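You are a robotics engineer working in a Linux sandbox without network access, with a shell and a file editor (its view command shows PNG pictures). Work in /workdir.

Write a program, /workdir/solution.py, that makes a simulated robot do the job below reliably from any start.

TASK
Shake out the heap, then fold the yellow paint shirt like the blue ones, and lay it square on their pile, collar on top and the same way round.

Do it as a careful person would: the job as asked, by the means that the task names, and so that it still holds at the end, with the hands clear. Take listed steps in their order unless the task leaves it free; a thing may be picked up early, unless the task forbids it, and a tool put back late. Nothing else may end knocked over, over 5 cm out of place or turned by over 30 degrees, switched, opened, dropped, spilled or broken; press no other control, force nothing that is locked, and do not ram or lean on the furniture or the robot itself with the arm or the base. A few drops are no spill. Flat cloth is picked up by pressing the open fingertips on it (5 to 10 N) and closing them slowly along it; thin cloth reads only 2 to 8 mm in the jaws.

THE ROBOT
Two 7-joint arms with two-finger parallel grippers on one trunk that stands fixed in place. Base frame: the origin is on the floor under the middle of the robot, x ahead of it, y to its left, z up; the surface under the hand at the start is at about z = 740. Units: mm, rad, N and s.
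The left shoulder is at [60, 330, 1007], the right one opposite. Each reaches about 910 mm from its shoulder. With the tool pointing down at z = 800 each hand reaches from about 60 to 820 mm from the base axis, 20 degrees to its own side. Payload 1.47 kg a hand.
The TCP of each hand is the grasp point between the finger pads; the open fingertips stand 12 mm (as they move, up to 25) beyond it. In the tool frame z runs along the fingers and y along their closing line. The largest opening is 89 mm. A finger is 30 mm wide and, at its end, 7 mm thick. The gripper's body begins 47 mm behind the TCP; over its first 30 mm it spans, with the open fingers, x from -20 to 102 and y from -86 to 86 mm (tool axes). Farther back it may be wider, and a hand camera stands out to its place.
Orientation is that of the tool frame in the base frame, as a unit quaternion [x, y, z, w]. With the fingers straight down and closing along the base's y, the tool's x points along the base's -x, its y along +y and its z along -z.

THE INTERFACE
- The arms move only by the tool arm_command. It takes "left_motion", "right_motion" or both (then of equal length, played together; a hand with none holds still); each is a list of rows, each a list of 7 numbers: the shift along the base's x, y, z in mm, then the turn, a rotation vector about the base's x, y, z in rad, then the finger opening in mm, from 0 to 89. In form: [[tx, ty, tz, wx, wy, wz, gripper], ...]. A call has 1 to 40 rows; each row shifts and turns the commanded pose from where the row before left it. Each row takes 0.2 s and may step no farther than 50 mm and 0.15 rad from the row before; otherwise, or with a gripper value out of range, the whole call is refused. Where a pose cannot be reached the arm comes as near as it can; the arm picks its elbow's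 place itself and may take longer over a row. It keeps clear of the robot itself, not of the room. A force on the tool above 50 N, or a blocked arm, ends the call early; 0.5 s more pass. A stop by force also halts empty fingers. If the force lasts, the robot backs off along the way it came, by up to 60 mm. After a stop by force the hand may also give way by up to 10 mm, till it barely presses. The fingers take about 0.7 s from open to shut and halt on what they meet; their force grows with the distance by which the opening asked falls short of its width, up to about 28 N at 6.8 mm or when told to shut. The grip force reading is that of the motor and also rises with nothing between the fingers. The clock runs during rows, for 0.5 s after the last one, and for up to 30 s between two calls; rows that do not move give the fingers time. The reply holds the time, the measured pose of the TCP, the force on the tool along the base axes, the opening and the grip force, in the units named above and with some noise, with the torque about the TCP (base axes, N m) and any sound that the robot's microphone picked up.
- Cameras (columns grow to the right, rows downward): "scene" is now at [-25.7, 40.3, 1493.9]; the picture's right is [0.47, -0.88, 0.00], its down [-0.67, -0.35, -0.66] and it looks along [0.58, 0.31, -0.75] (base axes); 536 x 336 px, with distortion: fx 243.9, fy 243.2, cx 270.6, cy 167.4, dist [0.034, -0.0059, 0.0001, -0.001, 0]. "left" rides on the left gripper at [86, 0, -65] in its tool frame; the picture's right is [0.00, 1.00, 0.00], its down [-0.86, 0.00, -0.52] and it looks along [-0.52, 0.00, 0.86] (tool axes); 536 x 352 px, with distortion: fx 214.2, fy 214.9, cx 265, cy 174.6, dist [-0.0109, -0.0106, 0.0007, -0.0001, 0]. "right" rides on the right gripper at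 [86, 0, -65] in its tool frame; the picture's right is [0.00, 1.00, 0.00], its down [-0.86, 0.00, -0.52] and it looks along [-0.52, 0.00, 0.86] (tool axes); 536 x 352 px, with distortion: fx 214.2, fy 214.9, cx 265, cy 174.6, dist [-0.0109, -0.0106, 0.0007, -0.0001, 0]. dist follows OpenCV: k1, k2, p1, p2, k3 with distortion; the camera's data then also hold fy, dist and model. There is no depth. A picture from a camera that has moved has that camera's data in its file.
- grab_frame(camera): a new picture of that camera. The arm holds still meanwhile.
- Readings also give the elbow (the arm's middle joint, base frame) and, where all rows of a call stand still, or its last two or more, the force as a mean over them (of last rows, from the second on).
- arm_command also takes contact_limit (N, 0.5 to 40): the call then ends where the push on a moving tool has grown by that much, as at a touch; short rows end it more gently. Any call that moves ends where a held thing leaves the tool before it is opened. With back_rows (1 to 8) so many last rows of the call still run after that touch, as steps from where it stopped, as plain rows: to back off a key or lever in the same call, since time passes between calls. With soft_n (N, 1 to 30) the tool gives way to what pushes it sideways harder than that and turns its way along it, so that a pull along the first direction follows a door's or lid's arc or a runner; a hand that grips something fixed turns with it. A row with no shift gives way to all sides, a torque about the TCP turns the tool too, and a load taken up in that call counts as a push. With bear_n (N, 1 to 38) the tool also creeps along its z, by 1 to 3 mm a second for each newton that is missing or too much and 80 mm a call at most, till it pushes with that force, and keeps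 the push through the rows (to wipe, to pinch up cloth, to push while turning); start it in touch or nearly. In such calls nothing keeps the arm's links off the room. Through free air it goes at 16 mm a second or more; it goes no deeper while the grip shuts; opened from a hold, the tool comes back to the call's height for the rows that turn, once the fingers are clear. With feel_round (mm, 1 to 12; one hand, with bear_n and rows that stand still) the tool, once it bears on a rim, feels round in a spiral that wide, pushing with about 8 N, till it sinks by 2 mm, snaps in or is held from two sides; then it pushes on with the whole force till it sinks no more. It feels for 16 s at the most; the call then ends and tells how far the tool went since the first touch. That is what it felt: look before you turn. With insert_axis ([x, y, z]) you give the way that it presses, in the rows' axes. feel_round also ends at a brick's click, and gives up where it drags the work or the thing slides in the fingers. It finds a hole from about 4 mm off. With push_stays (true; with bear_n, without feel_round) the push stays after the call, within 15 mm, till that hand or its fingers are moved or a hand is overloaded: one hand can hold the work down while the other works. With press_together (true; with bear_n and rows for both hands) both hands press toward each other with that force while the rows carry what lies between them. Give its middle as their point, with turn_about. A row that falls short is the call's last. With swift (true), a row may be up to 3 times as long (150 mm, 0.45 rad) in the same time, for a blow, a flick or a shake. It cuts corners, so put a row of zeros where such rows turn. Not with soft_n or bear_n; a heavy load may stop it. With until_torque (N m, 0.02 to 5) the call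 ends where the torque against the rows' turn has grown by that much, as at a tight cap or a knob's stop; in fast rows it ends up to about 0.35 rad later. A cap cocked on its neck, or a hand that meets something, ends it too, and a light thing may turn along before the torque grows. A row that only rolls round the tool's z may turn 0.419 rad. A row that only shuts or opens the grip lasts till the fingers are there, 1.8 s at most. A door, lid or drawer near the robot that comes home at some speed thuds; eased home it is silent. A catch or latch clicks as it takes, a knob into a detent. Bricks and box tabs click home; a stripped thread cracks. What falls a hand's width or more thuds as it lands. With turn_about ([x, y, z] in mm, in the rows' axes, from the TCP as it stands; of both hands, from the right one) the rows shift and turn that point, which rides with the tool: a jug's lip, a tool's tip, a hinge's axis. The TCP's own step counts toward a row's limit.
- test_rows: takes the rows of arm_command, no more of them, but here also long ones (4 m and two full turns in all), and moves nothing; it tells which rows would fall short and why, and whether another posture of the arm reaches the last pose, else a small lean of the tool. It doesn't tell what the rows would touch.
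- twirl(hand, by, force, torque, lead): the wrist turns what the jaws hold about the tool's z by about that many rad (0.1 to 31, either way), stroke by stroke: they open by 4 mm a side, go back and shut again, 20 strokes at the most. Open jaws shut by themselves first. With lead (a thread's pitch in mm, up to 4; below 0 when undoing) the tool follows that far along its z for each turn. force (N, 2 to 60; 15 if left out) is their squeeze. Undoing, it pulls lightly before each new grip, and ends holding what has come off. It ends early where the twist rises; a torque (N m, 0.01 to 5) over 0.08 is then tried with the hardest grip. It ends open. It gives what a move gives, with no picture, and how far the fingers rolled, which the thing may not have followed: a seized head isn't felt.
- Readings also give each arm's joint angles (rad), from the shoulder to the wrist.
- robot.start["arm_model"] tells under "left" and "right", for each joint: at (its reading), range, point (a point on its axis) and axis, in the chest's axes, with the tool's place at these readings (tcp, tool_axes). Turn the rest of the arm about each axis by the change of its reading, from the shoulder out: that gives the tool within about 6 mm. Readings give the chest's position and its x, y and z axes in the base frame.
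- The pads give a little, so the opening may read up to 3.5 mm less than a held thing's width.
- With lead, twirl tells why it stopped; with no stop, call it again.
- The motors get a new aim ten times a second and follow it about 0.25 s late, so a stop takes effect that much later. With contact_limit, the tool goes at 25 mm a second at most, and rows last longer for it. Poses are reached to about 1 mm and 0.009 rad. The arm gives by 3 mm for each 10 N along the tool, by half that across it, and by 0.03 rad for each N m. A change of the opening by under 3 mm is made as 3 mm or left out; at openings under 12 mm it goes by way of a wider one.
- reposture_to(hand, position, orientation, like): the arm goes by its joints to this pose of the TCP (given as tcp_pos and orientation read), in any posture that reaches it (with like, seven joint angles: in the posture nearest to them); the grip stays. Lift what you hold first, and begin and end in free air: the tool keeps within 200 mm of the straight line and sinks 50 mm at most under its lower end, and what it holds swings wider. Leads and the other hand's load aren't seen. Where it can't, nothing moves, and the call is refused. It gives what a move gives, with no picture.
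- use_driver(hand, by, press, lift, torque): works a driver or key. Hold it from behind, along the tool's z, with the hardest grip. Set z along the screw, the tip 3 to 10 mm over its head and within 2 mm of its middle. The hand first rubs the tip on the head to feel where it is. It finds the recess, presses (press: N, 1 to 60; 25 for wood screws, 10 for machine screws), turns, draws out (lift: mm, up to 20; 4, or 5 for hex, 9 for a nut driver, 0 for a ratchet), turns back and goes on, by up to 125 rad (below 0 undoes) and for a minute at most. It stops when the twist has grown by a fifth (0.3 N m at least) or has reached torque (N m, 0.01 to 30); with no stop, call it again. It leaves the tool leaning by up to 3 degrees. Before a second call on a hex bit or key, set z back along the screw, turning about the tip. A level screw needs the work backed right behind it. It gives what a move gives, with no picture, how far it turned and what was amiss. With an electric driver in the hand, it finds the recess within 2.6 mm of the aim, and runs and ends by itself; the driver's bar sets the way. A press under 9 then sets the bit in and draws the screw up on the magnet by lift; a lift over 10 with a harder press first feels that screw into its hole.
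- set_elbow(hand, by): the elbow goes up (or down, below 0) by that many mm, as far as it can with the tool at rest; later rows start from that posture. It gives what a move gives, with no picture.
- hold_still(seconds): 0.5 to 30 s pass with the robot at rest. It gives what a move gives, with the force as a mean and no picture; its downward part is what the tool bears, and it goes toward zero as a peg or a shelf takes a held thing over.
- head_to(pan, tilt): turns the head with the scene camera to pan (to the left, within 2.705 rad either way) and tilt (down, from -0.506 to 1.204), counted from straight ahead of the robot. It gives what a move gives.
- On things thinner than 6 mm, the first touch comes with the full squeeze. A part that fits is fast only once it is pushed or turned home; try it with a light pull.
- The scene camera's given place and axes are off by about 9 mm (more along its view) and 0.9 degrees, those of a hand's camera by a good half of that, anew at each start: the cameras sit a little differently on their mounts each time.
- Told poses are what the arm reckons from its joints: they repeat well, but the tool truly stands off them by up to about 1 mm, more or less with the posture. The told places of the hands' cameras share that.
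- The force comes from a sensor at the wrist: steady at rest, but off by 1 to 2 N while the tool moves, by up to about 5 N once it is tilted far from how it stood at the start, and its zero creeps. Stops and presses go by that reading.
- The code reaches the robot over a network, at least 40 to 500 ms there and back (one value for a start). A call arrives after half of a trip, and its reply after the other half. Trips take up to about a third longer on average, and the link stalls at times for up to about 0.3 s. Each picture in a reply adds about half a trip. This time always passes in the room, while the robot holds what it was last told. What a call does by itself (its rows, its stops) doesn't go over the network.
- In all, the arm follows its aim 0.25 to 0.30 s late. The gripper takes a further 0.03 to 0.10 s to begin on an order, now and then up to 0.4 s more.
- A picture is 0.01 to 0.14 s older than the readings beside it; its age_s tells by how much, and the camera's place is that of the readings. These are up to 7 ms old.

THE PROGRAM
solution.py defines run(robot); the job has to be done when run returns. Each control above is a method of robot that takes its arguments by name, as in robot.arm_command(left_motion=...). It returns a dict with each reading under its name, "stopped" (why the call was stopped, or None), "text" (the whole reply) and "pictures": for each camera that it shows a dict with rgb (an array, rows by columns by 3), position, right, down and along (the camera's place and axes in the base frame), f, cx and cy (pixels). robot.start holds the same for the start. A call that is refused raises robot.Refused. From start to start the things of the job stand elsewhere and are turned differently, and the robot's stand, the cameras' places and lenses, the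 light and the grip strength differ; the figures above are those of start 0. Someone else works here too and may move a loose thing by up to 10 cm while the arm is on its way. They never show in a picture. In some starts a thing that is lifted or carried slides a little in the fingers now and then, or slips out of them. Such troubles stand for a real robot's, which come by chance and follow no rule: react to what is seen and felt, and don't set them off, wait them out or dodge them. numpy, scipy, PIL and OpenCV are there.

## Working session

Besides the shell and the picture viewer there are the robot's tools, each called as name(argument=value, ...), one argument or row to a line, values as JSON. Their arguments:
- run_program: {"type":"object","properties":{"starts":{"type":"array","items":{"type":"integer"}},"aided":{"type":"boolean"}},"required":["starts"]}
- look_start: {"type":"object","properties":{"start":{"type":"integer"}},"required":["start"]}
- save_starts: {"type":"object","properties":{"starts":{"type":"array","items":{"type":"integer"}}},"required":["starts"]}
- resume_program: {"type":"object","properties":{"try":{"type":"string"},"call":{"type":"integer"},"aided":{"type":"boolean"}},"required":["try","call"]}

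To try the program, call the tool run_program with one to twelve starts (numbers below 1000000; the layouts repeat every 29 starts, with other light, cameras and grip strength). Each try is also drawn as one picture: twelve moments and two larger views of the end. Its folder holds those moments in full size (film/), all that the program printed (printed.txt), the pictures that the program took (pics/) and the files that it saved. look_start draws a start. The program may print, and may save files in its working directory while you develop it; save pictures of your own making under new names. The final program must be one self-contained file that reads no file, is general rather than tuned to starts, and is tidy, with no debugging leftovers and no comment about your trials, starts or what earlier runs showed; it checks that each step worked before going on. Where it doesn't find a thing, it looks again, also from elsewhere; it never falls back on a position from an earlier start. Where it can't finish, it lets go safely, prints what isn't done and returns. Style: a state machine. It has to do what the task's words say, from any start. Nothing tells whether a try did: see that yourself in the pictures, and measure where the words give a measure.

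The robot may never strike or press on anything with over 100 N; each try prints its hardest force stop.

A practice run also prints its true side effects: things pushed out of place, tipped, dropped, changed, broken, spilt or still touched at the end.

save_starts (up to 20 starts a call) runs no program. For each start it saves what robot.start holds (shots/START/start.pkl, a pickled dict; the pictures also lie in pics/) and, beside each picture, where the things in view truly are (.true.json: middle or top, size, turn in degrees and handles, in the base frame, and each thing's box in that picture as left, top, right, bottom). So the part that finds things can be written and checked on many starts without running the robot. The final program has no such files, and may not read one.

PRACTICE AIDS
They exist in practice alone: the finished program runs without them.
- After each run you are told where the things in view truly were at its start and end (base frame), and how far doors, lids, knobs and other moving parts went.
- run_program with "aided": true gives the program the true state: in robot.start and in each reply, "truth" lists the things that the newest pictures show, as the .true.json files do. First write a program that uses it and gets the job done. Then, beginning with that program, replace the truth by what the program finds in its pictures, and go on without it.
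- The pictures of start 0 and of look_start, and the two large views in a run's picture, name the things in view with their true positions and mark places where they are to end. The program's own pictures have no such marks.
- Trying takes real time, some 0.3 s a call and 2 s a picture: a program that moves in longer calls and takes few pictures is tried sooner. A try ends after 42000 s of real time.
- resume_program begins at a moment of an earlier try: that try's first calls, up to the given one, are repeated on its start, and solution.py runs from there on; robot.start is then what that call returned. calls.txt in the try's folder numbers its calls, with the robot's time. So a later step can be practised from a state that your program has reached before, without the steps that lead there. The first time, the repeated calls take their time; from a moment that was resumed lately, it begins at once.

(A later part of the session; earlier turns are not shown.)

View /workdir/dev/m_left_0.png

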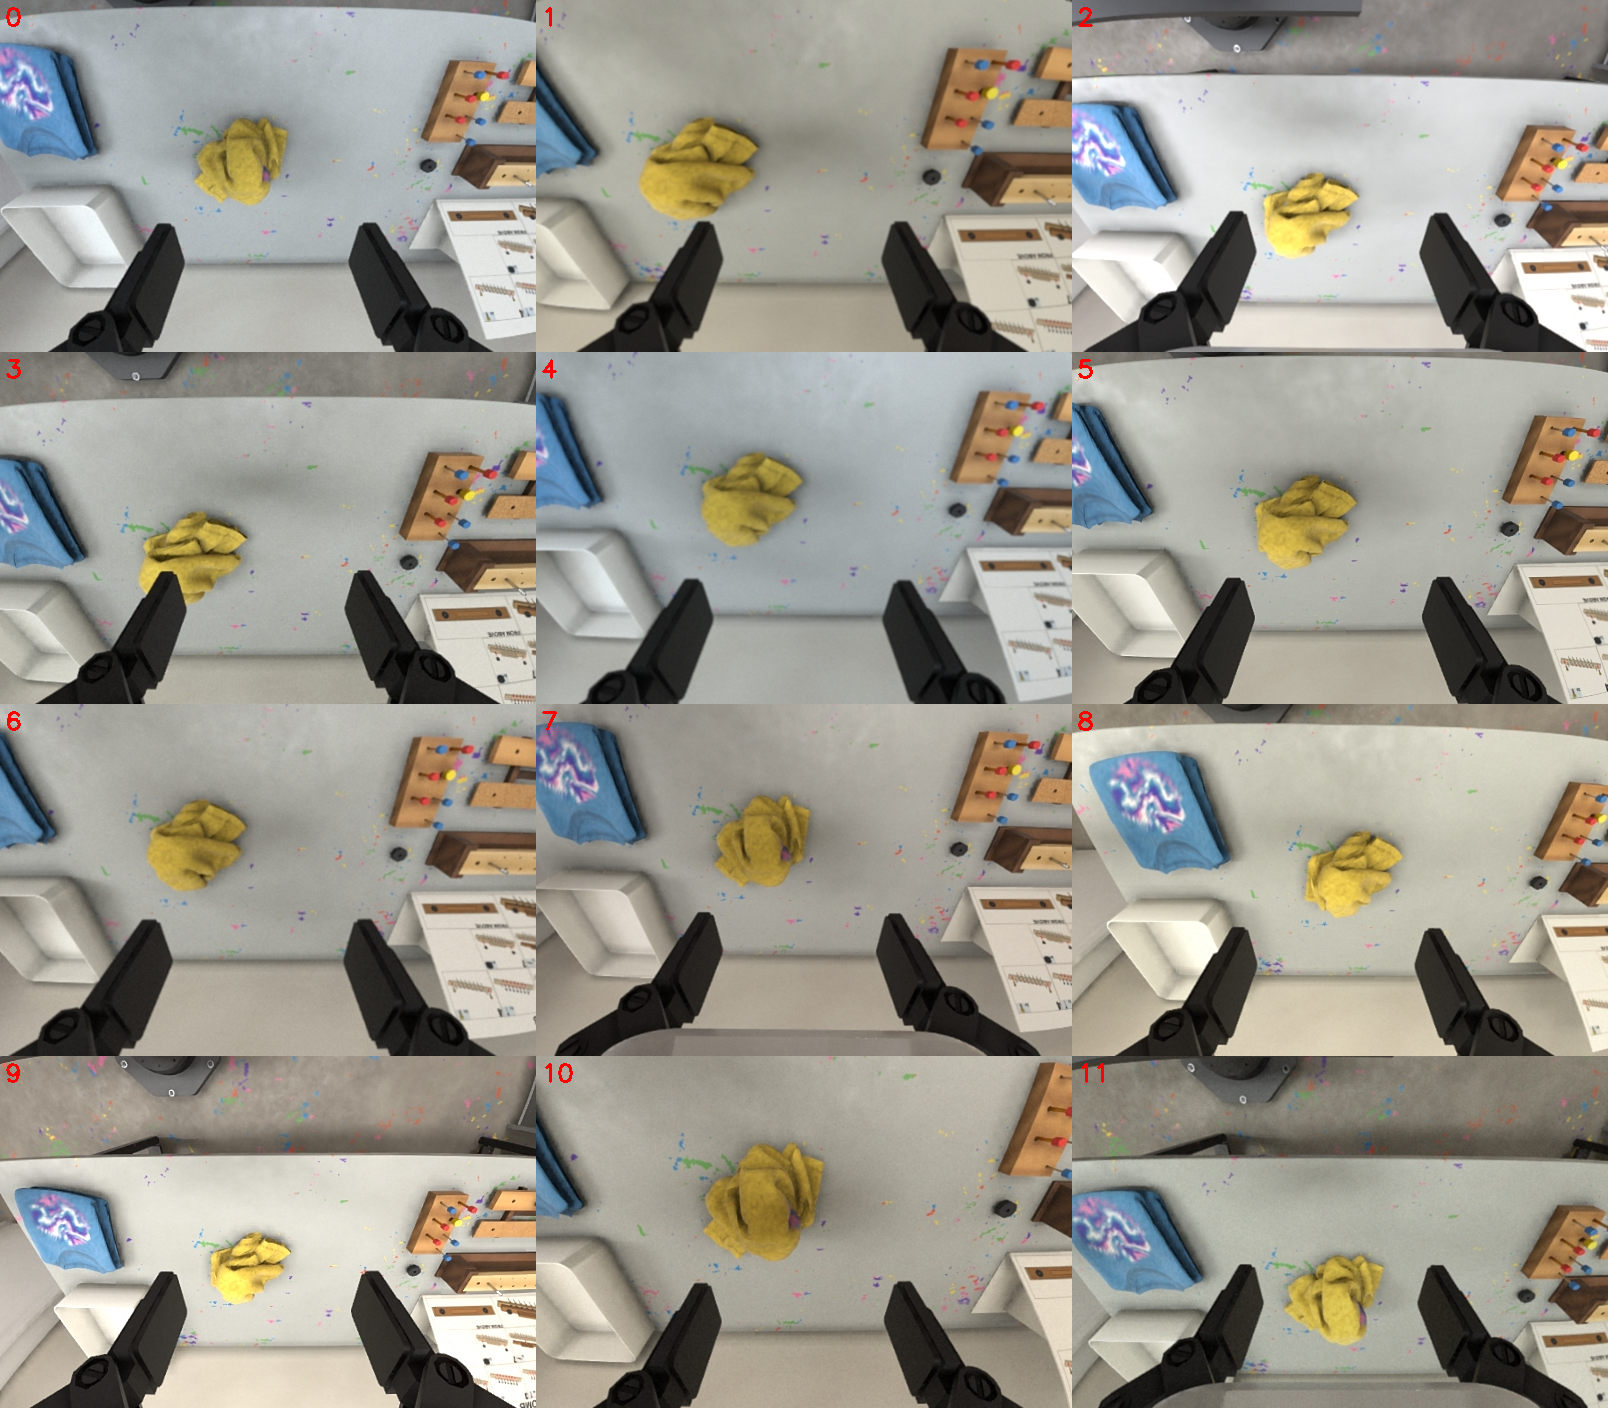

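View /workdir/dev/m_scene_0.png

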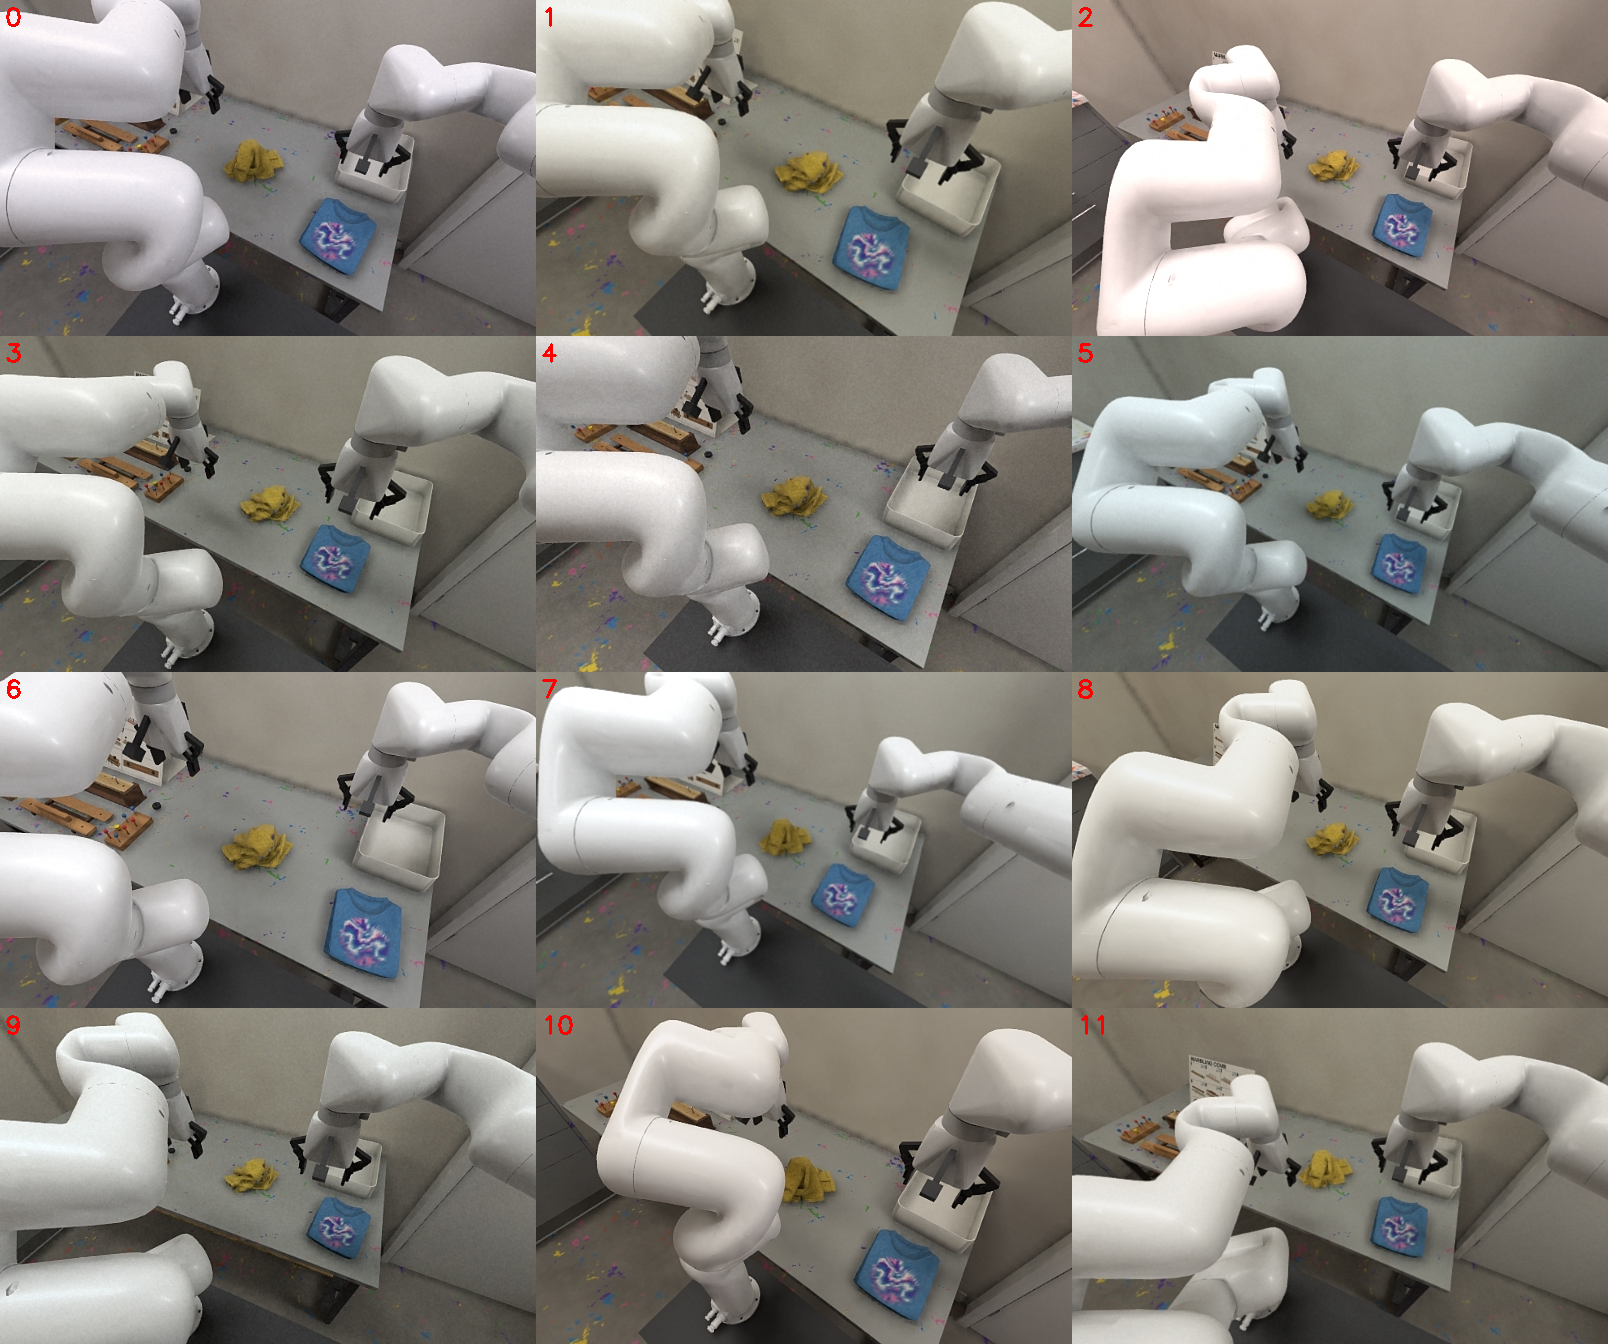

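View /workdir/dev/m_right_0.png

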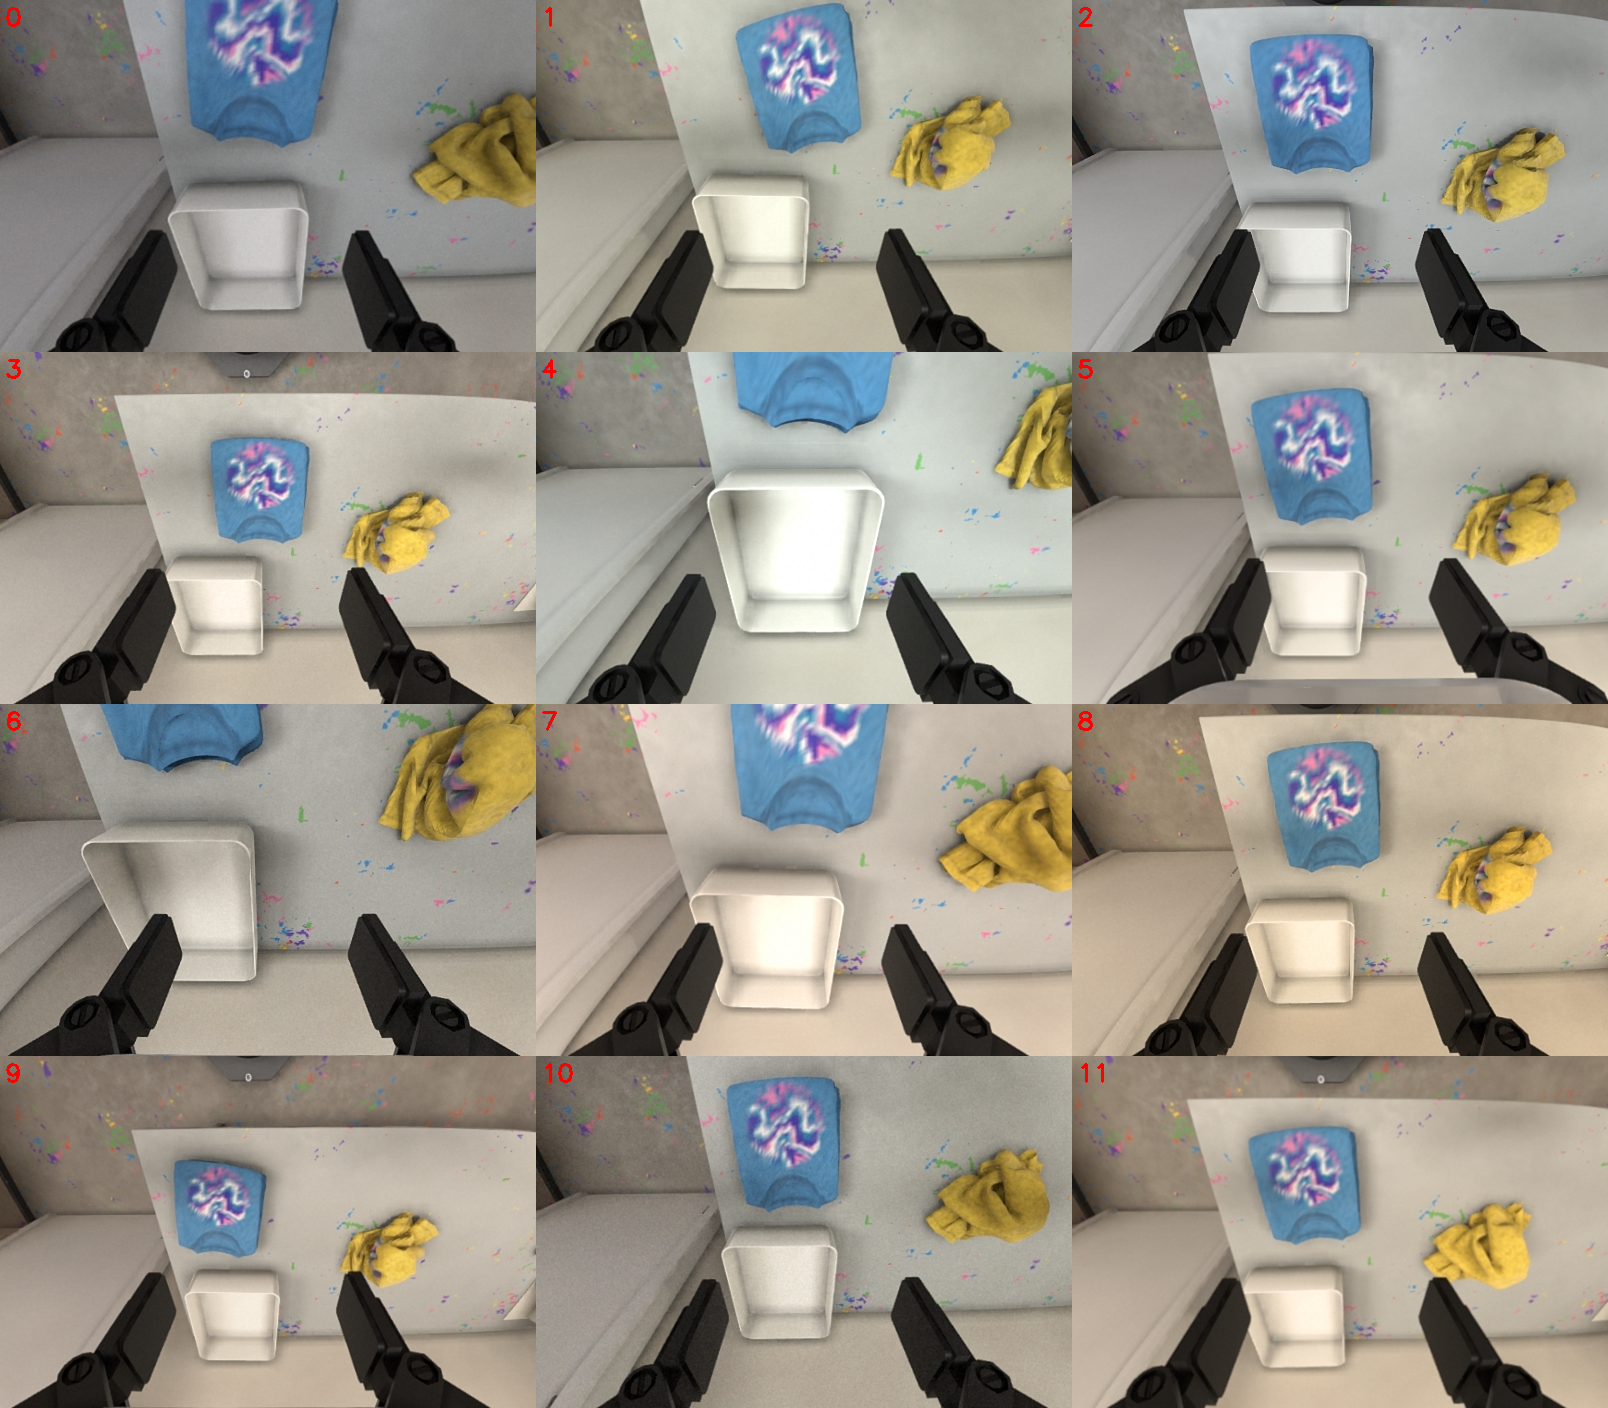

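```bash
cd /workdir; cat > solution.py <<'E'
import time, json, os
import numpy as np
from scipy.spatial.transform import Rotation as Rot

def run(robot):
    st = robot.start
    print(os.getcwd(), os.listdir('.'))
    print(st.get('truth'))
    S = {'r': st}
    def show(tag, r, t0):
        print(tag, 'real %.1f' % (time.time()-t0), 'clock', r['clock'], r['stopped'], 'L', r['left_tcp_pos'], r['left_wrist_force'], r['left_width'], r['left_grip_force'], list(r['pictures']))
        for t in r.get('truth', []):
            if 'yellow' in t['name']: print('   ', t)
    def move(hand, p, g, step=45, **kw):
        cur = np.array(S['r'][hand+'_tcp_pos'])
        d = np.array(p)-cur
        n = max(1, int(np.ceil(np.linalg.norm(d)/step)))
        t0 = time.time()
        r = robot.arm_command(**{hand+'_motion': [[*map(float, d/n), 0, 0, 0, g]]*n}, **kw)
        S['r'] = r
        show('move', r, t0)
        return r
    c = [t for t in st['truth'] if 'yellow' in t['name']][0]['centre']
    r = move('left', [c[0], c[1], 900], 89)
    print(r['text'])
    move('left', [c[0], c[1], 790], 89, step=25)
    move('left', [c[0], c[1], 790], 0)
    move('left', [c[0], c[1], 1000], 0)
    move('left', [c[0], c[1], 1300], 0)
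    for cam in ('scene', 'right', 'left'):
        t0 = time.time()
        r = robot.grab_frame(camera=cam)
        print(r.keys())
        print(time.time()-t0, r['text'], r.get('truth'))
    t0 = time.time()
    r = robot.hold_still(seconds=2)
    show('hold', r, t0)
E
```

```text
(no output)
```

run_program(
  starts=[0],
  aided=true,
)

```text
start 0: the program ran to its end; ended at 14 s after 9 calls; force stops 0; side effects: paint shirt is still touched; picture: runs/004_start0/film.png
truly, at the start (base frame, mm): yellow paint shirt middle [528.0, 429.0, 772.0], its own corners (two of the hem, then the upper outer ends) [[449.0, 425.0, 741.0], [521.0, 433.0, 741.0], [577.0, 331.0, 741.0], [473.0, 506.0, 741.0]], the middle of its top edge [612.0, 407.0, 745.0], 20% lying open; folded paint shirt middle [397.0, 31.0, 771.0], turned -97.0 degrees; folded paint shirt middle [407.0, 28.0, 750.0], turned -99.0 degrees; shirt basket middle [741.0, 3.0, 782.0], turned -178.0 degrees
truly, at the end (base frame, mm): yellow paint shirt middle [525.0, 426.0, 1214.0], its own corners (two of the hem, then the upper outer ends) [[448.0, 383.0, 1149.0], [498.0, 419.0, 1200.0], [593.0, 368.0, 1161.0], [478.0, 465.0, 1057.0]], the middle of its top edge [618.0, 430.0, 1186.0], 13% lying open; folded paint shirt middle [397.0, 31.0, 771.0], turned -97.0 degrees; folded paint shirt middle [407.0, 28.0, 750.0], turned -99.0 degrees; shirt basket middle [741.0, 3.0, 782.0], turned -178.0 degrees
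': 'folded paint shirt', 'centre': [407.0, 28.0, 750.0], 'size': [189.0, 229.0, 21.0], 'yaw': -99.0, 'tilt': 0, 'foot_top_z': [738.0, 762.0]}, {'name': 'shirt basket', 'centre': [741.0, 3.0, 782.0], 'size': [300.0, 230.0, 85.0], 'yaw': -178.0, 'tilt': 0, 'foot_top_z': [740.0, 825.0]}]
dict_keys(['stopped', 'text', 'taken', 'truth', 'pictures'])
15.501211404800415 taken [{'name': 'yellow paint shirt', 'centre': [525.0, 426.0, 1214.0], 'corners': [[415.0, 449.0, 1124.0], [451.0, 367.0, 1173.0], [605.0, 364.0, 1167.0], [629.0, 440.0, 1202.0]], 'top_z': 1304.0, 'own_corners': [[447.0, 383.0, 1149.0], [498.0, 418.0, 1200.0], [593.0, 367.0, 1161.0], [478.0, 466.0, 1058.0]], 'lies_open': 0.13, 'neck': [618.0, 430.0, 1186.0]}, {'name': 'folded paint shirt', 'centre': [397.0, 31.0, 771.0], 'size': [189.0, 229.0, 21.0], 'yaw': -97.0, 'tilt': 0, 'foot_top_z': [761.0, 782.0]}, {'name': 'folded paint shirt', 'centre': [407.0, 28.0, 750.0], 'size': [189.0, 229.0, 21.0], 'yaw': -99.0, 'tilt': 0, 'foot_top_z': [738.0, 762.0]}, {'name': 'shirt basket', 'centre': [741.0, 3.0, 782.0], 'size': [300.0, 230.0, 85.0], 'yaw': -178.0, 'tilt': 0, 'foot_top_z': [740.0, 825.0]}]
dict_keys(['stopped', 'text', 'taken', 'truth', 'pictures'])
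17.22179651260376 taken [{'name': 'yellow paint shirt', 'centre': [525.0, 426.0, 1214.0], 'corners': [[416.0, 448.0, 1124.0], [452.0, 366.0, 1173.0], [605.0, 364.0, 1167.0], [629.0, 440.0, 1202.0]], 'top_z': 1304.0, 'own_corners': [[448.0, 383.0, 1149.0], [498.0, 419.0, 1200.0], [593.0, 368.0, 1161.0], [479.0, 465.0, 1057.0]], 'lies_open': 0.13, 'neck': [618.0, 430.0, 1186.0]}, {'name': 'folded paint shirt', 'centre': [397.0, 31.0, 771.0], 'size': [189.0, 229.0, 21.0], 'yaw': -97.0, 'tilt': 0, 'foot_top_z': [761.0, 782.0]}, {'name': 'folded paint shirt', 'centre': [407.0, 28.0, 750.0], 'size': [189.0, 229.0, 21.0], 'yaw': -99.0, 'tilt': 0, 'foot_top_z': [738.0, 762.0]}, {'name': 'shirt basket', 'centre': [741.0, 3.0, 782.0], 'size': [300.0, 230.0, 85.0], 'yaw': -178.0, 'tilt': 0, 'foot_top_z': [740.0, 825.0]}]
hold real 112.4 clock 13.9 None L [528.7, 428.9, 1268.4] [-0.2, 0.0, -0.7] 14.1 26.2 []
    {'name': 'yellow paint shirt', 'centre': [525.0, 426.0, 1214.0], 'corners': [[416.0, 448.0, 1124.0], [451.0, 366.0, 1173.0], [605.0, 364.0, 1167.0], [629.0, 440.0, 1202.0]], 'top_z': 1304.0, 'own_corners': [[448.0, 383.0, 1149.0], [498.0, 418.0, 1200.0], [593.0, 368.0, 1161.0], [478.0, 465.0, 1057.0]], 'lies_open': 0.13, 'neck': [618.0, 430.0, 1186.0]}
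```

```bash
cd /workdir; ls -R runs/004_start0; cut -c1-250 runs/004_start0/printed.txt; cat runs/004_start0/calls.txt | cut -c1-300
```

```text
runs/004_start0:
calls.txt
film
film.png
pics
printed.txt
solution.py

runs/004_start0/film:
00_0s.png
01_0s.png
02_5s.png
03_5s.png
04_5s.png
05_5s.png
06_10s.png
07_10s.png
08_10s.png
09_10s.png
10_14s.png
11_14s.png

runs/004_start0/pics:
000_left.json
000_left.png
000_right.json
000_right.png
000_scene.json
000_scene.png
007_scene.json
007_scene.png
008_right.json
008_right.png
009_left.json
009_left.png
/workdir/runs/004_start0 ['.link', 'solution.py', 'printed.txt', 'pics']
[{'name': 'yellow paint shirt', 'centre': [528.0, 429.0, 772.0], 'corners': [[427.0, 480.0, 744.0], [575.0, 312.0, 748.0], [626.0, 385.0, 742.0], [457.0, 529.0, 744.0]], 'top_z': 851.0, 'own_corners': [[449.0, 425.0, 741.0], [521.0, 433.0, 741.0], [5
move real 5.4 clock 2.1 None L [527.9, 428.6, 899.4] [0.0, -0.2, -0.1] 89.0 0.0 []
    {'name': 'yellow paint shirt', 'centre': [528.0, 429.0, 772.0], 'corners': [[427.0, 480.0, 744.0], [575.0, 312.0, 748.0], [626.0, 385.0, 742.0], [457.0, 529.0, 744.0]], 'top_z': 851.0, 'own_corners': [[449.0, 425.0, 741.0], [521.0, 433.0, 741.0],
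clock: 2.1
left_tcp_pos: [527.9, 428.6, 899.4]
left_orientation: [0.0, 1.0, 0.0, -0.002]
left_wrist_force: [0.0, -0.2, -0.1]
left_wrist_torque: [0.02, 0.01, 0.0]
left_width: 89.0
left_grip_force: 0.0
left_joint angles: [-1.025, 0.161, 0.845, 2.112, -0.15, 0.932, 3.046]
left_elbow: [136.0, 379.0, 1290.8]
right_tcp_pos: [461.3, 41.8, 1020.4]
right_orientation: [0.001, 1.0, 0.0, 0.0]
right_wrist_force: [-0.2, -0.1, 0.1]
right_wrist_torque: [0.02, -0.02, 0.0]
right_width: 89.0
right_grip_force: 0.1
right_joint angles: [0.642, 0.239, 0.12, 1.59, -0.03, 1.314, -2.372]
right_elbow: [152.1, -252.9, 1279.0]
left joints allow a turn about the tool's z of: [6.283, 0.0]
chest position: [-0.0, -0.1, 1006.8]
chest axes: [[1.0, -0.0001, 0.0], [0.0001, 1.0, 0.0], [0.0, 0.0, 1.0]]
head pan, tilt: [0.485, 0.855]
move real 19.5 clock 3.9 None L [528.3, 430.2, 790.5] [-0.1, 0.2, 0.5] 89.0 0.1 []
    {'name': 'yellow paint shirt', 'centre': [527.0, 432.0, 766.0], 'corners': [[426.0, 479.0, 742.0], [576.0, 312.0, 749.0], [627.0, 385.0, 742.0], [457.0, 529.0, 744.0]], 'top_z': 824.0, 'own_corners': [[448.0, 425.0, 741.0], [521.0, 431.0, 741.0],
move real 37.2 clock 5.5 None L [527.8, 428.1, 790.2] [-0.1, 0.5, 0.8] 39.7 1.1 []
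    {'name': 'yellow paint shirt', 'centre': [525.0, 430.0, 763.0], 'corners': [[420.0, 433.0, 741.0], [577.0, 319.0, 744.0], [627.0, 412.0, 743.0], [455.0, 529.0, 743.0]], 'top_z': 824.0, 'own_corners': [[442.0, 423.0, 741.0], [514.0, 415.0, 742.0],
move real 67.9 clock 7.3 None L [526.8, 429.1, 998.5] [0.1, 0.1, -1.3] 14.1 26.6 []
    {'name': 'yellow paint shirt', 'centre': [523.0, 427.0, 945.0], 'corners': [[414.0, 448.0, 855.0], [447.0, 368.0, 905.0], [603.0, 363.0, 897.0], [627.0, 440.0, 932.0]], 'top_z': 1034.0, 'own_corners': [[445.0, 384.0, 881.0], [496.0, 420.0, 930.0]
move real 90.3 clock 9.8 None L [528.5, 428.8, 1268.5] [-0.1, 0.0, -0.7] 14.1 26.4 []
    {'name': 'yellow paint shirt', 'centre': [525.0, 426.0, 1214.0], 'corners': [[416.0, 447.0, 1124.0], [454.0, 365.0, 1173.0], [605.0, 363.0, 1168.0], [629.0, 439.0, 1202.0]], 'top_z': 1305.0, 'own_corners': [[451.0, 381.0, 1149.0], [498.0, 418.0, 
dict_keys(['stopped', 'text', 'taken', 'truth', 'pictures'])
11.664262056350708 taken [{'name': 'yellow paint shirt', 'centre': [525.0, 426.0, 1214.0], 'corners': [[416.0, 447.0, 1124.0], [453.0, 366.0, 1173.0], [605.0, 364.0, 1167.0], [629.0, 440.0, 1202.0]], 'top_z': 1304.0, 'own_corners': [[449.0, 382.0, 11
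dict_keys(['stopped', 'text', 'taken', 'truth', 'pictures'])
15.501211404800415 taken [{'name': 'yellow paint shirt', 'centre': [525.0, 426.0, 1214.0], 'corners': [[415.0, 449.0, 1124.0], [451.0, 367.0, 1173.0], [605.0, 364.0, 1167.0], [629.0, 440.0, 1202.0]], 'top_z': 1304.0, 'own_corners': [[447.0, 383.0, 11
dict_keys(['stopped', 'text', 'taken', 'truth', 'pictures'])
17.22179651260376 taken [{'name': 'yellow paint shirt', 'centre': [525.0, 426.0, 1214.0], 'corners': [[416.0, 448.0, 1124.0], [452.0, 366.0, 1173.0], [605.0, 364.0, 1167.0], [629.0, 440.0, 1202.0]], 'top_z': 1304.0, 'own_corners': [[448.0, 383.0, 114
hold real 112.4 clock 13.9 None L [528.7, 428.9, 1268.4] [-0.2, 0.0, -0.7] 14.1 26.2 []
    {'name': 'yellow paint shirt', 'centre': [525.0, 426.0, 1214.0], 'corners': [[416.0, 448.0, 1124.0], [451.0, 366.0, 1173.0], [605.0, 364.0, 1167.0], [629.0, 440.0, 1202.0]], 'top_z': 1304.0, 'own_corners': [[448.0, 383.0, 1149.0], [498.0, 418.0, 
1 2.1 s arm_command
2 3.9 s arm_command
3 5.5 s arm_command
4 7.3 s arm_command
5 9.8 s arm_command
6 10.1 s grab_frame
7 10.5 s grab_frame
8 10.9 s grab_frame
9 13.9 s hold_still
```

View /workdir/runs/004_start0/film.png

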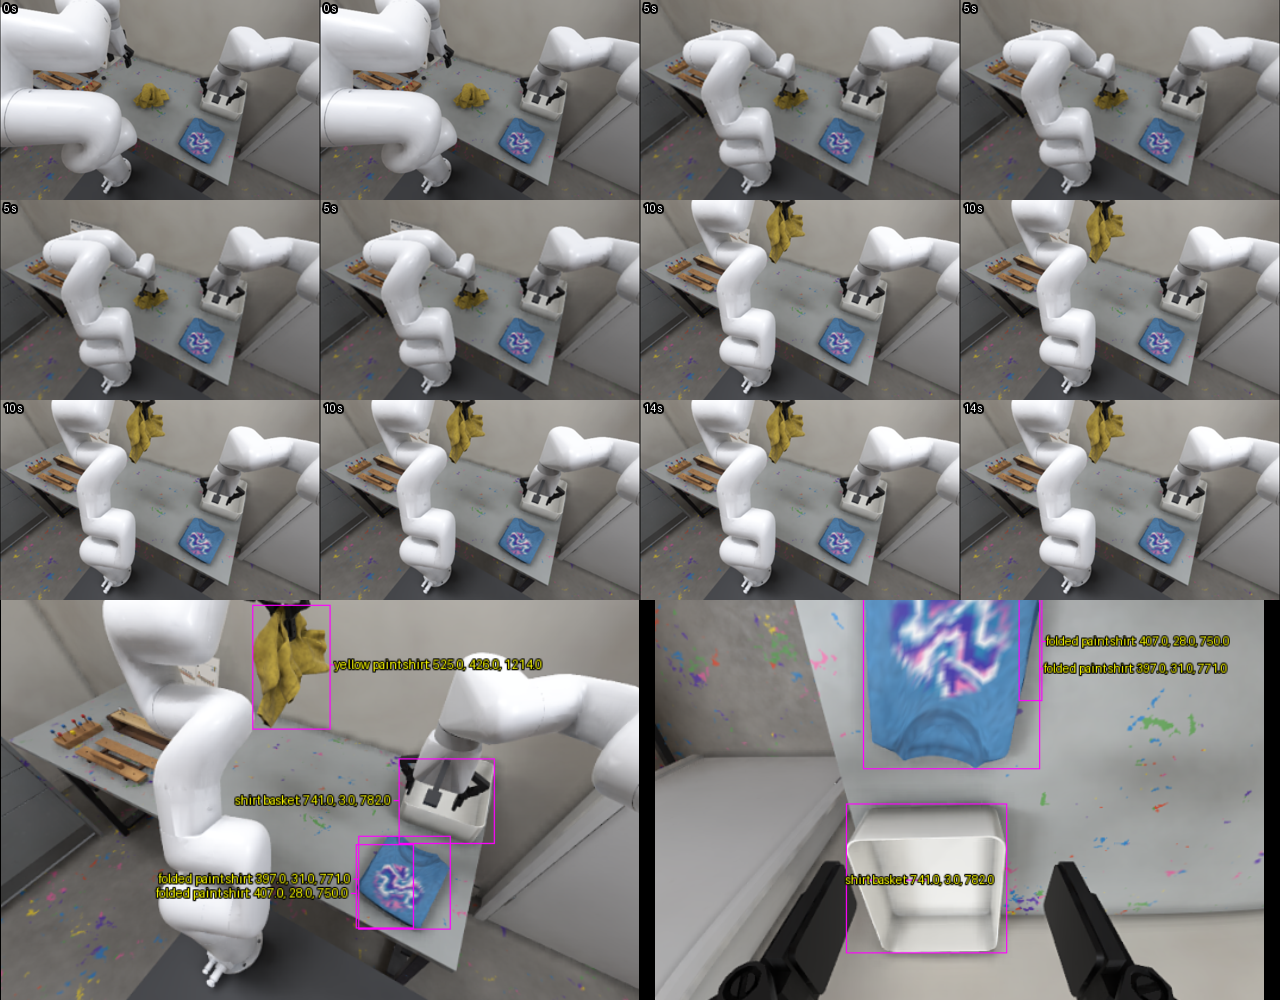

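```bash
cd /workdir; which gcc cc g++ clang tcc rustc go as ld make; python3 -c "
import pkgutil; print(sorted(m.name for m in pkgutil.iter_modules() if 'site-packages' in str(m.module_finder)))"; lscpu | head -20; df -h /workdir | tail -1
python3 -c "
import cv2, numpy as np
a=cv2.imread('runs/004_start0/pics/007_scene.png')[0:130,180:320]
b=cv2.imread('runs/004_start0/pics/009_left.png')
c=cv2.imread('shots/4/pics/000_right.png')
cv2.imwrite('dev/v.png',np.hstack([cv2.resize(a,(758,704),interpolation=cv2.INTER_CUBIC),cv2.resize(b,None,fx=2,fy=2,interpolation=cv2.INTER_CUBIC)]))
"
```

```text
['OpenGL', 'PIL', 'absl', 'etils', 'fsspec', 'glfw', 'importlib_resources', 'mujoco', 'numpy', 'scipy', 'typing_extensions', 'zipp']
/dev/vda        252G  1.5G   80G   2% /which: no gcc in (/usr/local/sbin:/usr/local/bin:/usr/sbin:/usr/bin:/sbin:/bin)
which: no cc in (/usr/local/sbin:/usr/local/bin:/usr/sbin:/usr/bin:/sbin:/bin)
which: no g++ in (/usr/local/sbin:/usr/local/bin:/usr/sbin:/usr/bin:/sbin:/bin)
which: no clang in (/usr/local/sbin:/usr/local/bin:/usr/sbin:/usr/bin:/sbin:/bin)
which: no tcc in (/usr/local/sbin:/usr/local/bin:/usr/sbin:/usr/bin:/sbin:/bin)
which: no rustc in (/usr/local/sbin:/usr/local/bin:/usr/sbin:/usr/bin:/sbin:/bin)
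which: no go in (/usr/local/sbin:/usr/local/bin:/usr/sbin:/usr/bin:/sbin:/bin)
which: no as in (/usr/local/sbin:/usr/local/bin:/usr/sbin:/usr/bin:/sbin:/bin)
which: no ld in (/usr/local/sbin:/usr/local/bin:/usr/sbin:/usr/bin:/sbin:/bin)
which: no make in (/usr/local/sbin:/usr/local/bin:/usr/sbin:/usr/bin:/sbin:/bin)
bash: lscpu: command not found
```

View /workdir/dev/v.png

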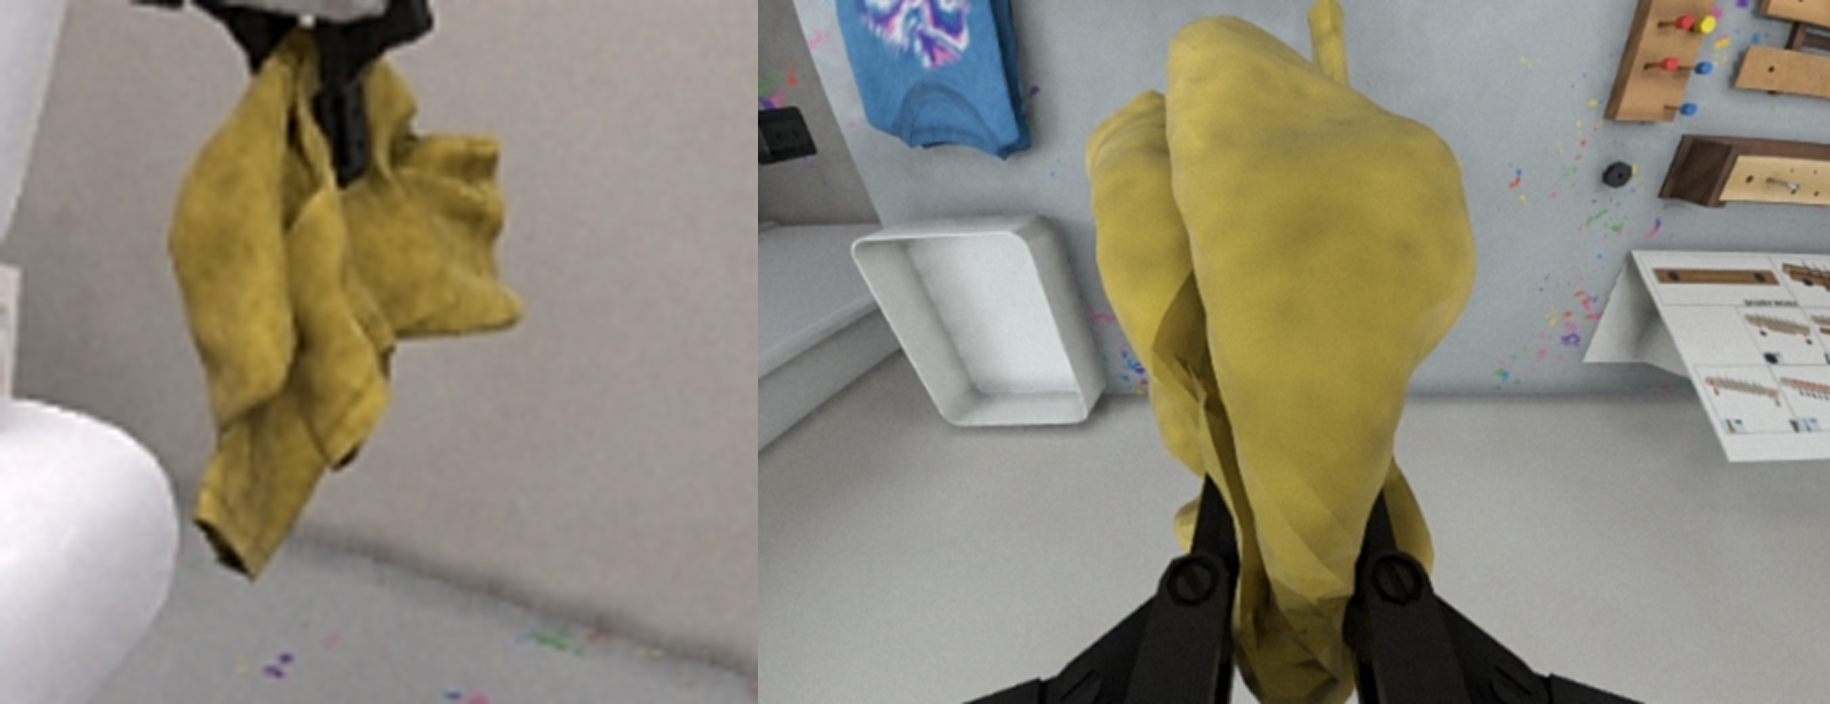

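```bash
cd /workdir; python3 -c "import mujoco; print(mujoco.__version__)"; cat > dev/geo.py <<'E'
import numpy as np, cv2, json, pickle
def load_pic(path):
    d=json.load(open(path[:-4]+'.json')); d={k:(np.array(v) if isinstance(v,list) else v) for k,v in d.items()}
    d['rgb']=cv2.imread(path)[:,:,::-1].copy(); return d
def project(p,P):
    P=np.asarray(P,float)-p['position']
    z=P@p['along']; x=P@p['right']/z; y=P@p['down']/z
    k1,k2,p1,p2,k3=p['dist']; r2=x*x+y*y; g=1+r2*(k1+r2*(k2+r2*k3))
    u=p['f']*(x*g+2*p1*x*y+p2*(r2+2*x*x))+p['cx']; v=p['fy']*(y*g+p1*(r2+2*y*y)+2*p2*x*y)+p['cy']
    bad=(z<=1)|(r2>3.2)
    return np.stack([np.where(bad,-1e4,u),np.where(bad,-1e4,v)],-1)
def ortho(p,z=741,x0=100,x1=1000,y0=-250,y1=1000,s=1.0,grid=True):
    xs=np.arange(x1,x0,-s); ys=np.arange(y1,y0,-s)
    X,Y=np.meshgrid(xs,ys,indexing='ij')
    uv=project(p,np.stack([X,Y,np.full_like(X,z)],-1)).astype(np.float32)
    im=cv2.remap(p['rgb'],uv[...,0],uv[...,1],cv2.INTER_CUBIC)[:,:,::-1].copy()
    if grid:
        for x in range(int(np.ceil(x0/100))*100,int(x1),100):
            for y in range(int(np.ceil(y0/100))*100,int(y1),100):
                cv2.drawMarker(im,(int((y1-y)/s),int((x1-x)/s)),(0,0,255),cv2.MARKER_CROSS,6)
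            cv2.putText(im,str(x),(2,int((x1-x)/s)+4),0,0.4,(0,0,255))
        for y in range(int(np.ceil(y0/100))*100,int(y1),100): cv2.putText(im,str(y),(int((y1-y)/s)-12,12),0,0.4,(0,0,255))
    return im
E
cd dev; python3 -c "
from geo import *
d=pickle.load(open('../shots/8/start.pkl','rb'))
a=ortho(d['pictures']['left'],s=1.3); b=ortho(d['pictures']['right'],s=1.3)
cv2.imwrite('v.png',np.hstack([a,b]))
for s in range(12):
    d=pickle.load(open(f'../shots/{s}/start.pkl','rb'))
    print(s,[(c,p['f'],p['rgb'].shape[:2],np.round(p['dist'][:2],3).tolist()) for c,p in d['pictures'].items()], d['pictures']['scene']['position'])
"
```

```text
3.10.0
0 [('scene', 243.9, (336, 536), [0.034, -0.006]), ('right', 214.2, (352, 536), [-0.011, -0.011]), ('left', 214.2, (352, 536), [-0.011, -0.011])] [ -25.7   40.3 1493.9]
1 [('scene', 271.0, (336, 536), [0.034, -0.006]), ('right', 214.2, (352, 536), [-0.011, -0.011]), ('left', 214.2, (352, 536), [-0.011, -0.011])] [ -31.9   48.5 1492.5]
2 [('scene', 212.0, (336, 536), [0.034, -0.006]), ('right', 214.2, (352, 536), [-0.011, -0.011]), ('left', 214.2, (352, 536), [-0.011, -0.011])] [ -24.6   38.3 1494. ]
3 [('scene', 251.8, (336, 536), [0.034, -0.006]), ('right', 214.2, (352, 536), [-0.011, -0.011]), ('left', 214.2, (352, 536), [-0.011, -0.011])] [ -25.1   42.2 1495.9]
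4 [('scene', 264.3, (336, 536), [0.034, -0.006]), ('right', 214.2, (352, 536), [-0.011, -0.011]), ('left', 214.2, (352, 536), [-0.011, -0.011])] [ -29.5   44.2 1491.9]
5 [('scene', 202.2, (336, 536), [0.034, -0.006]), ('right', 214.2, (352, 536), [-0.011, -0.011]), ('left', 214.2, (352, 536), [-0.011, -0.011])] [ -26.7   42.3 1494. ]
6 [('scene', 276.3, (336, 536), [0.034, -0.006]), ('right', 214.2, (352, 536), [-0.011, -0.011]), ('left', 214.2, (352, 536), [-0.011, -0.011])] [ -26.3   36.2 1490.5]
7 [('scene', 207.9, (336, 536), [0.034, -0.006]), ('right', 214.2, (352, 536), [-0.011, -0.011]), ('left', 214.2, (352, 536), [-0.011, -0.011])] [ -27.5   41.5 1492.4]
8 [('scene', 216.2, (336, 536), [0.034, -0.006]), ('right', 214.2, (352, 536), [-0.011, -0.011]), ('left', 214.2, (352, 536), [-0.011, -0.011])] [ -26.8   42.1 1493.7]
9 [('scene', 231.9, (336, 536), [0.034, -0.006]), ('right', 214.2, (352, 536), [-0.011, -0.011]), ('left', 214.2, (352, 536), [-0.011, -0.011])] [ -19.3   33.2 1498. ]
10 [('scene', 271.7, (336, 536), [0.034, -0.006]), ('right', 214.2, (352, 536), [-0.011, -0.011]), ('left', 214.2, (352, 536), [-0.011, -0.011])] [ -31.7   51.2 1494.9]
11 [('scene', 224.6, (336, 536), [0.034, -0.006]), ('right', 214.2, (352, 536), [-0.011, -0.011]), ('left', 214.2, (352, 536), [-0.011, -0.011])] [ -21.4   34.5 1495.7]
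```

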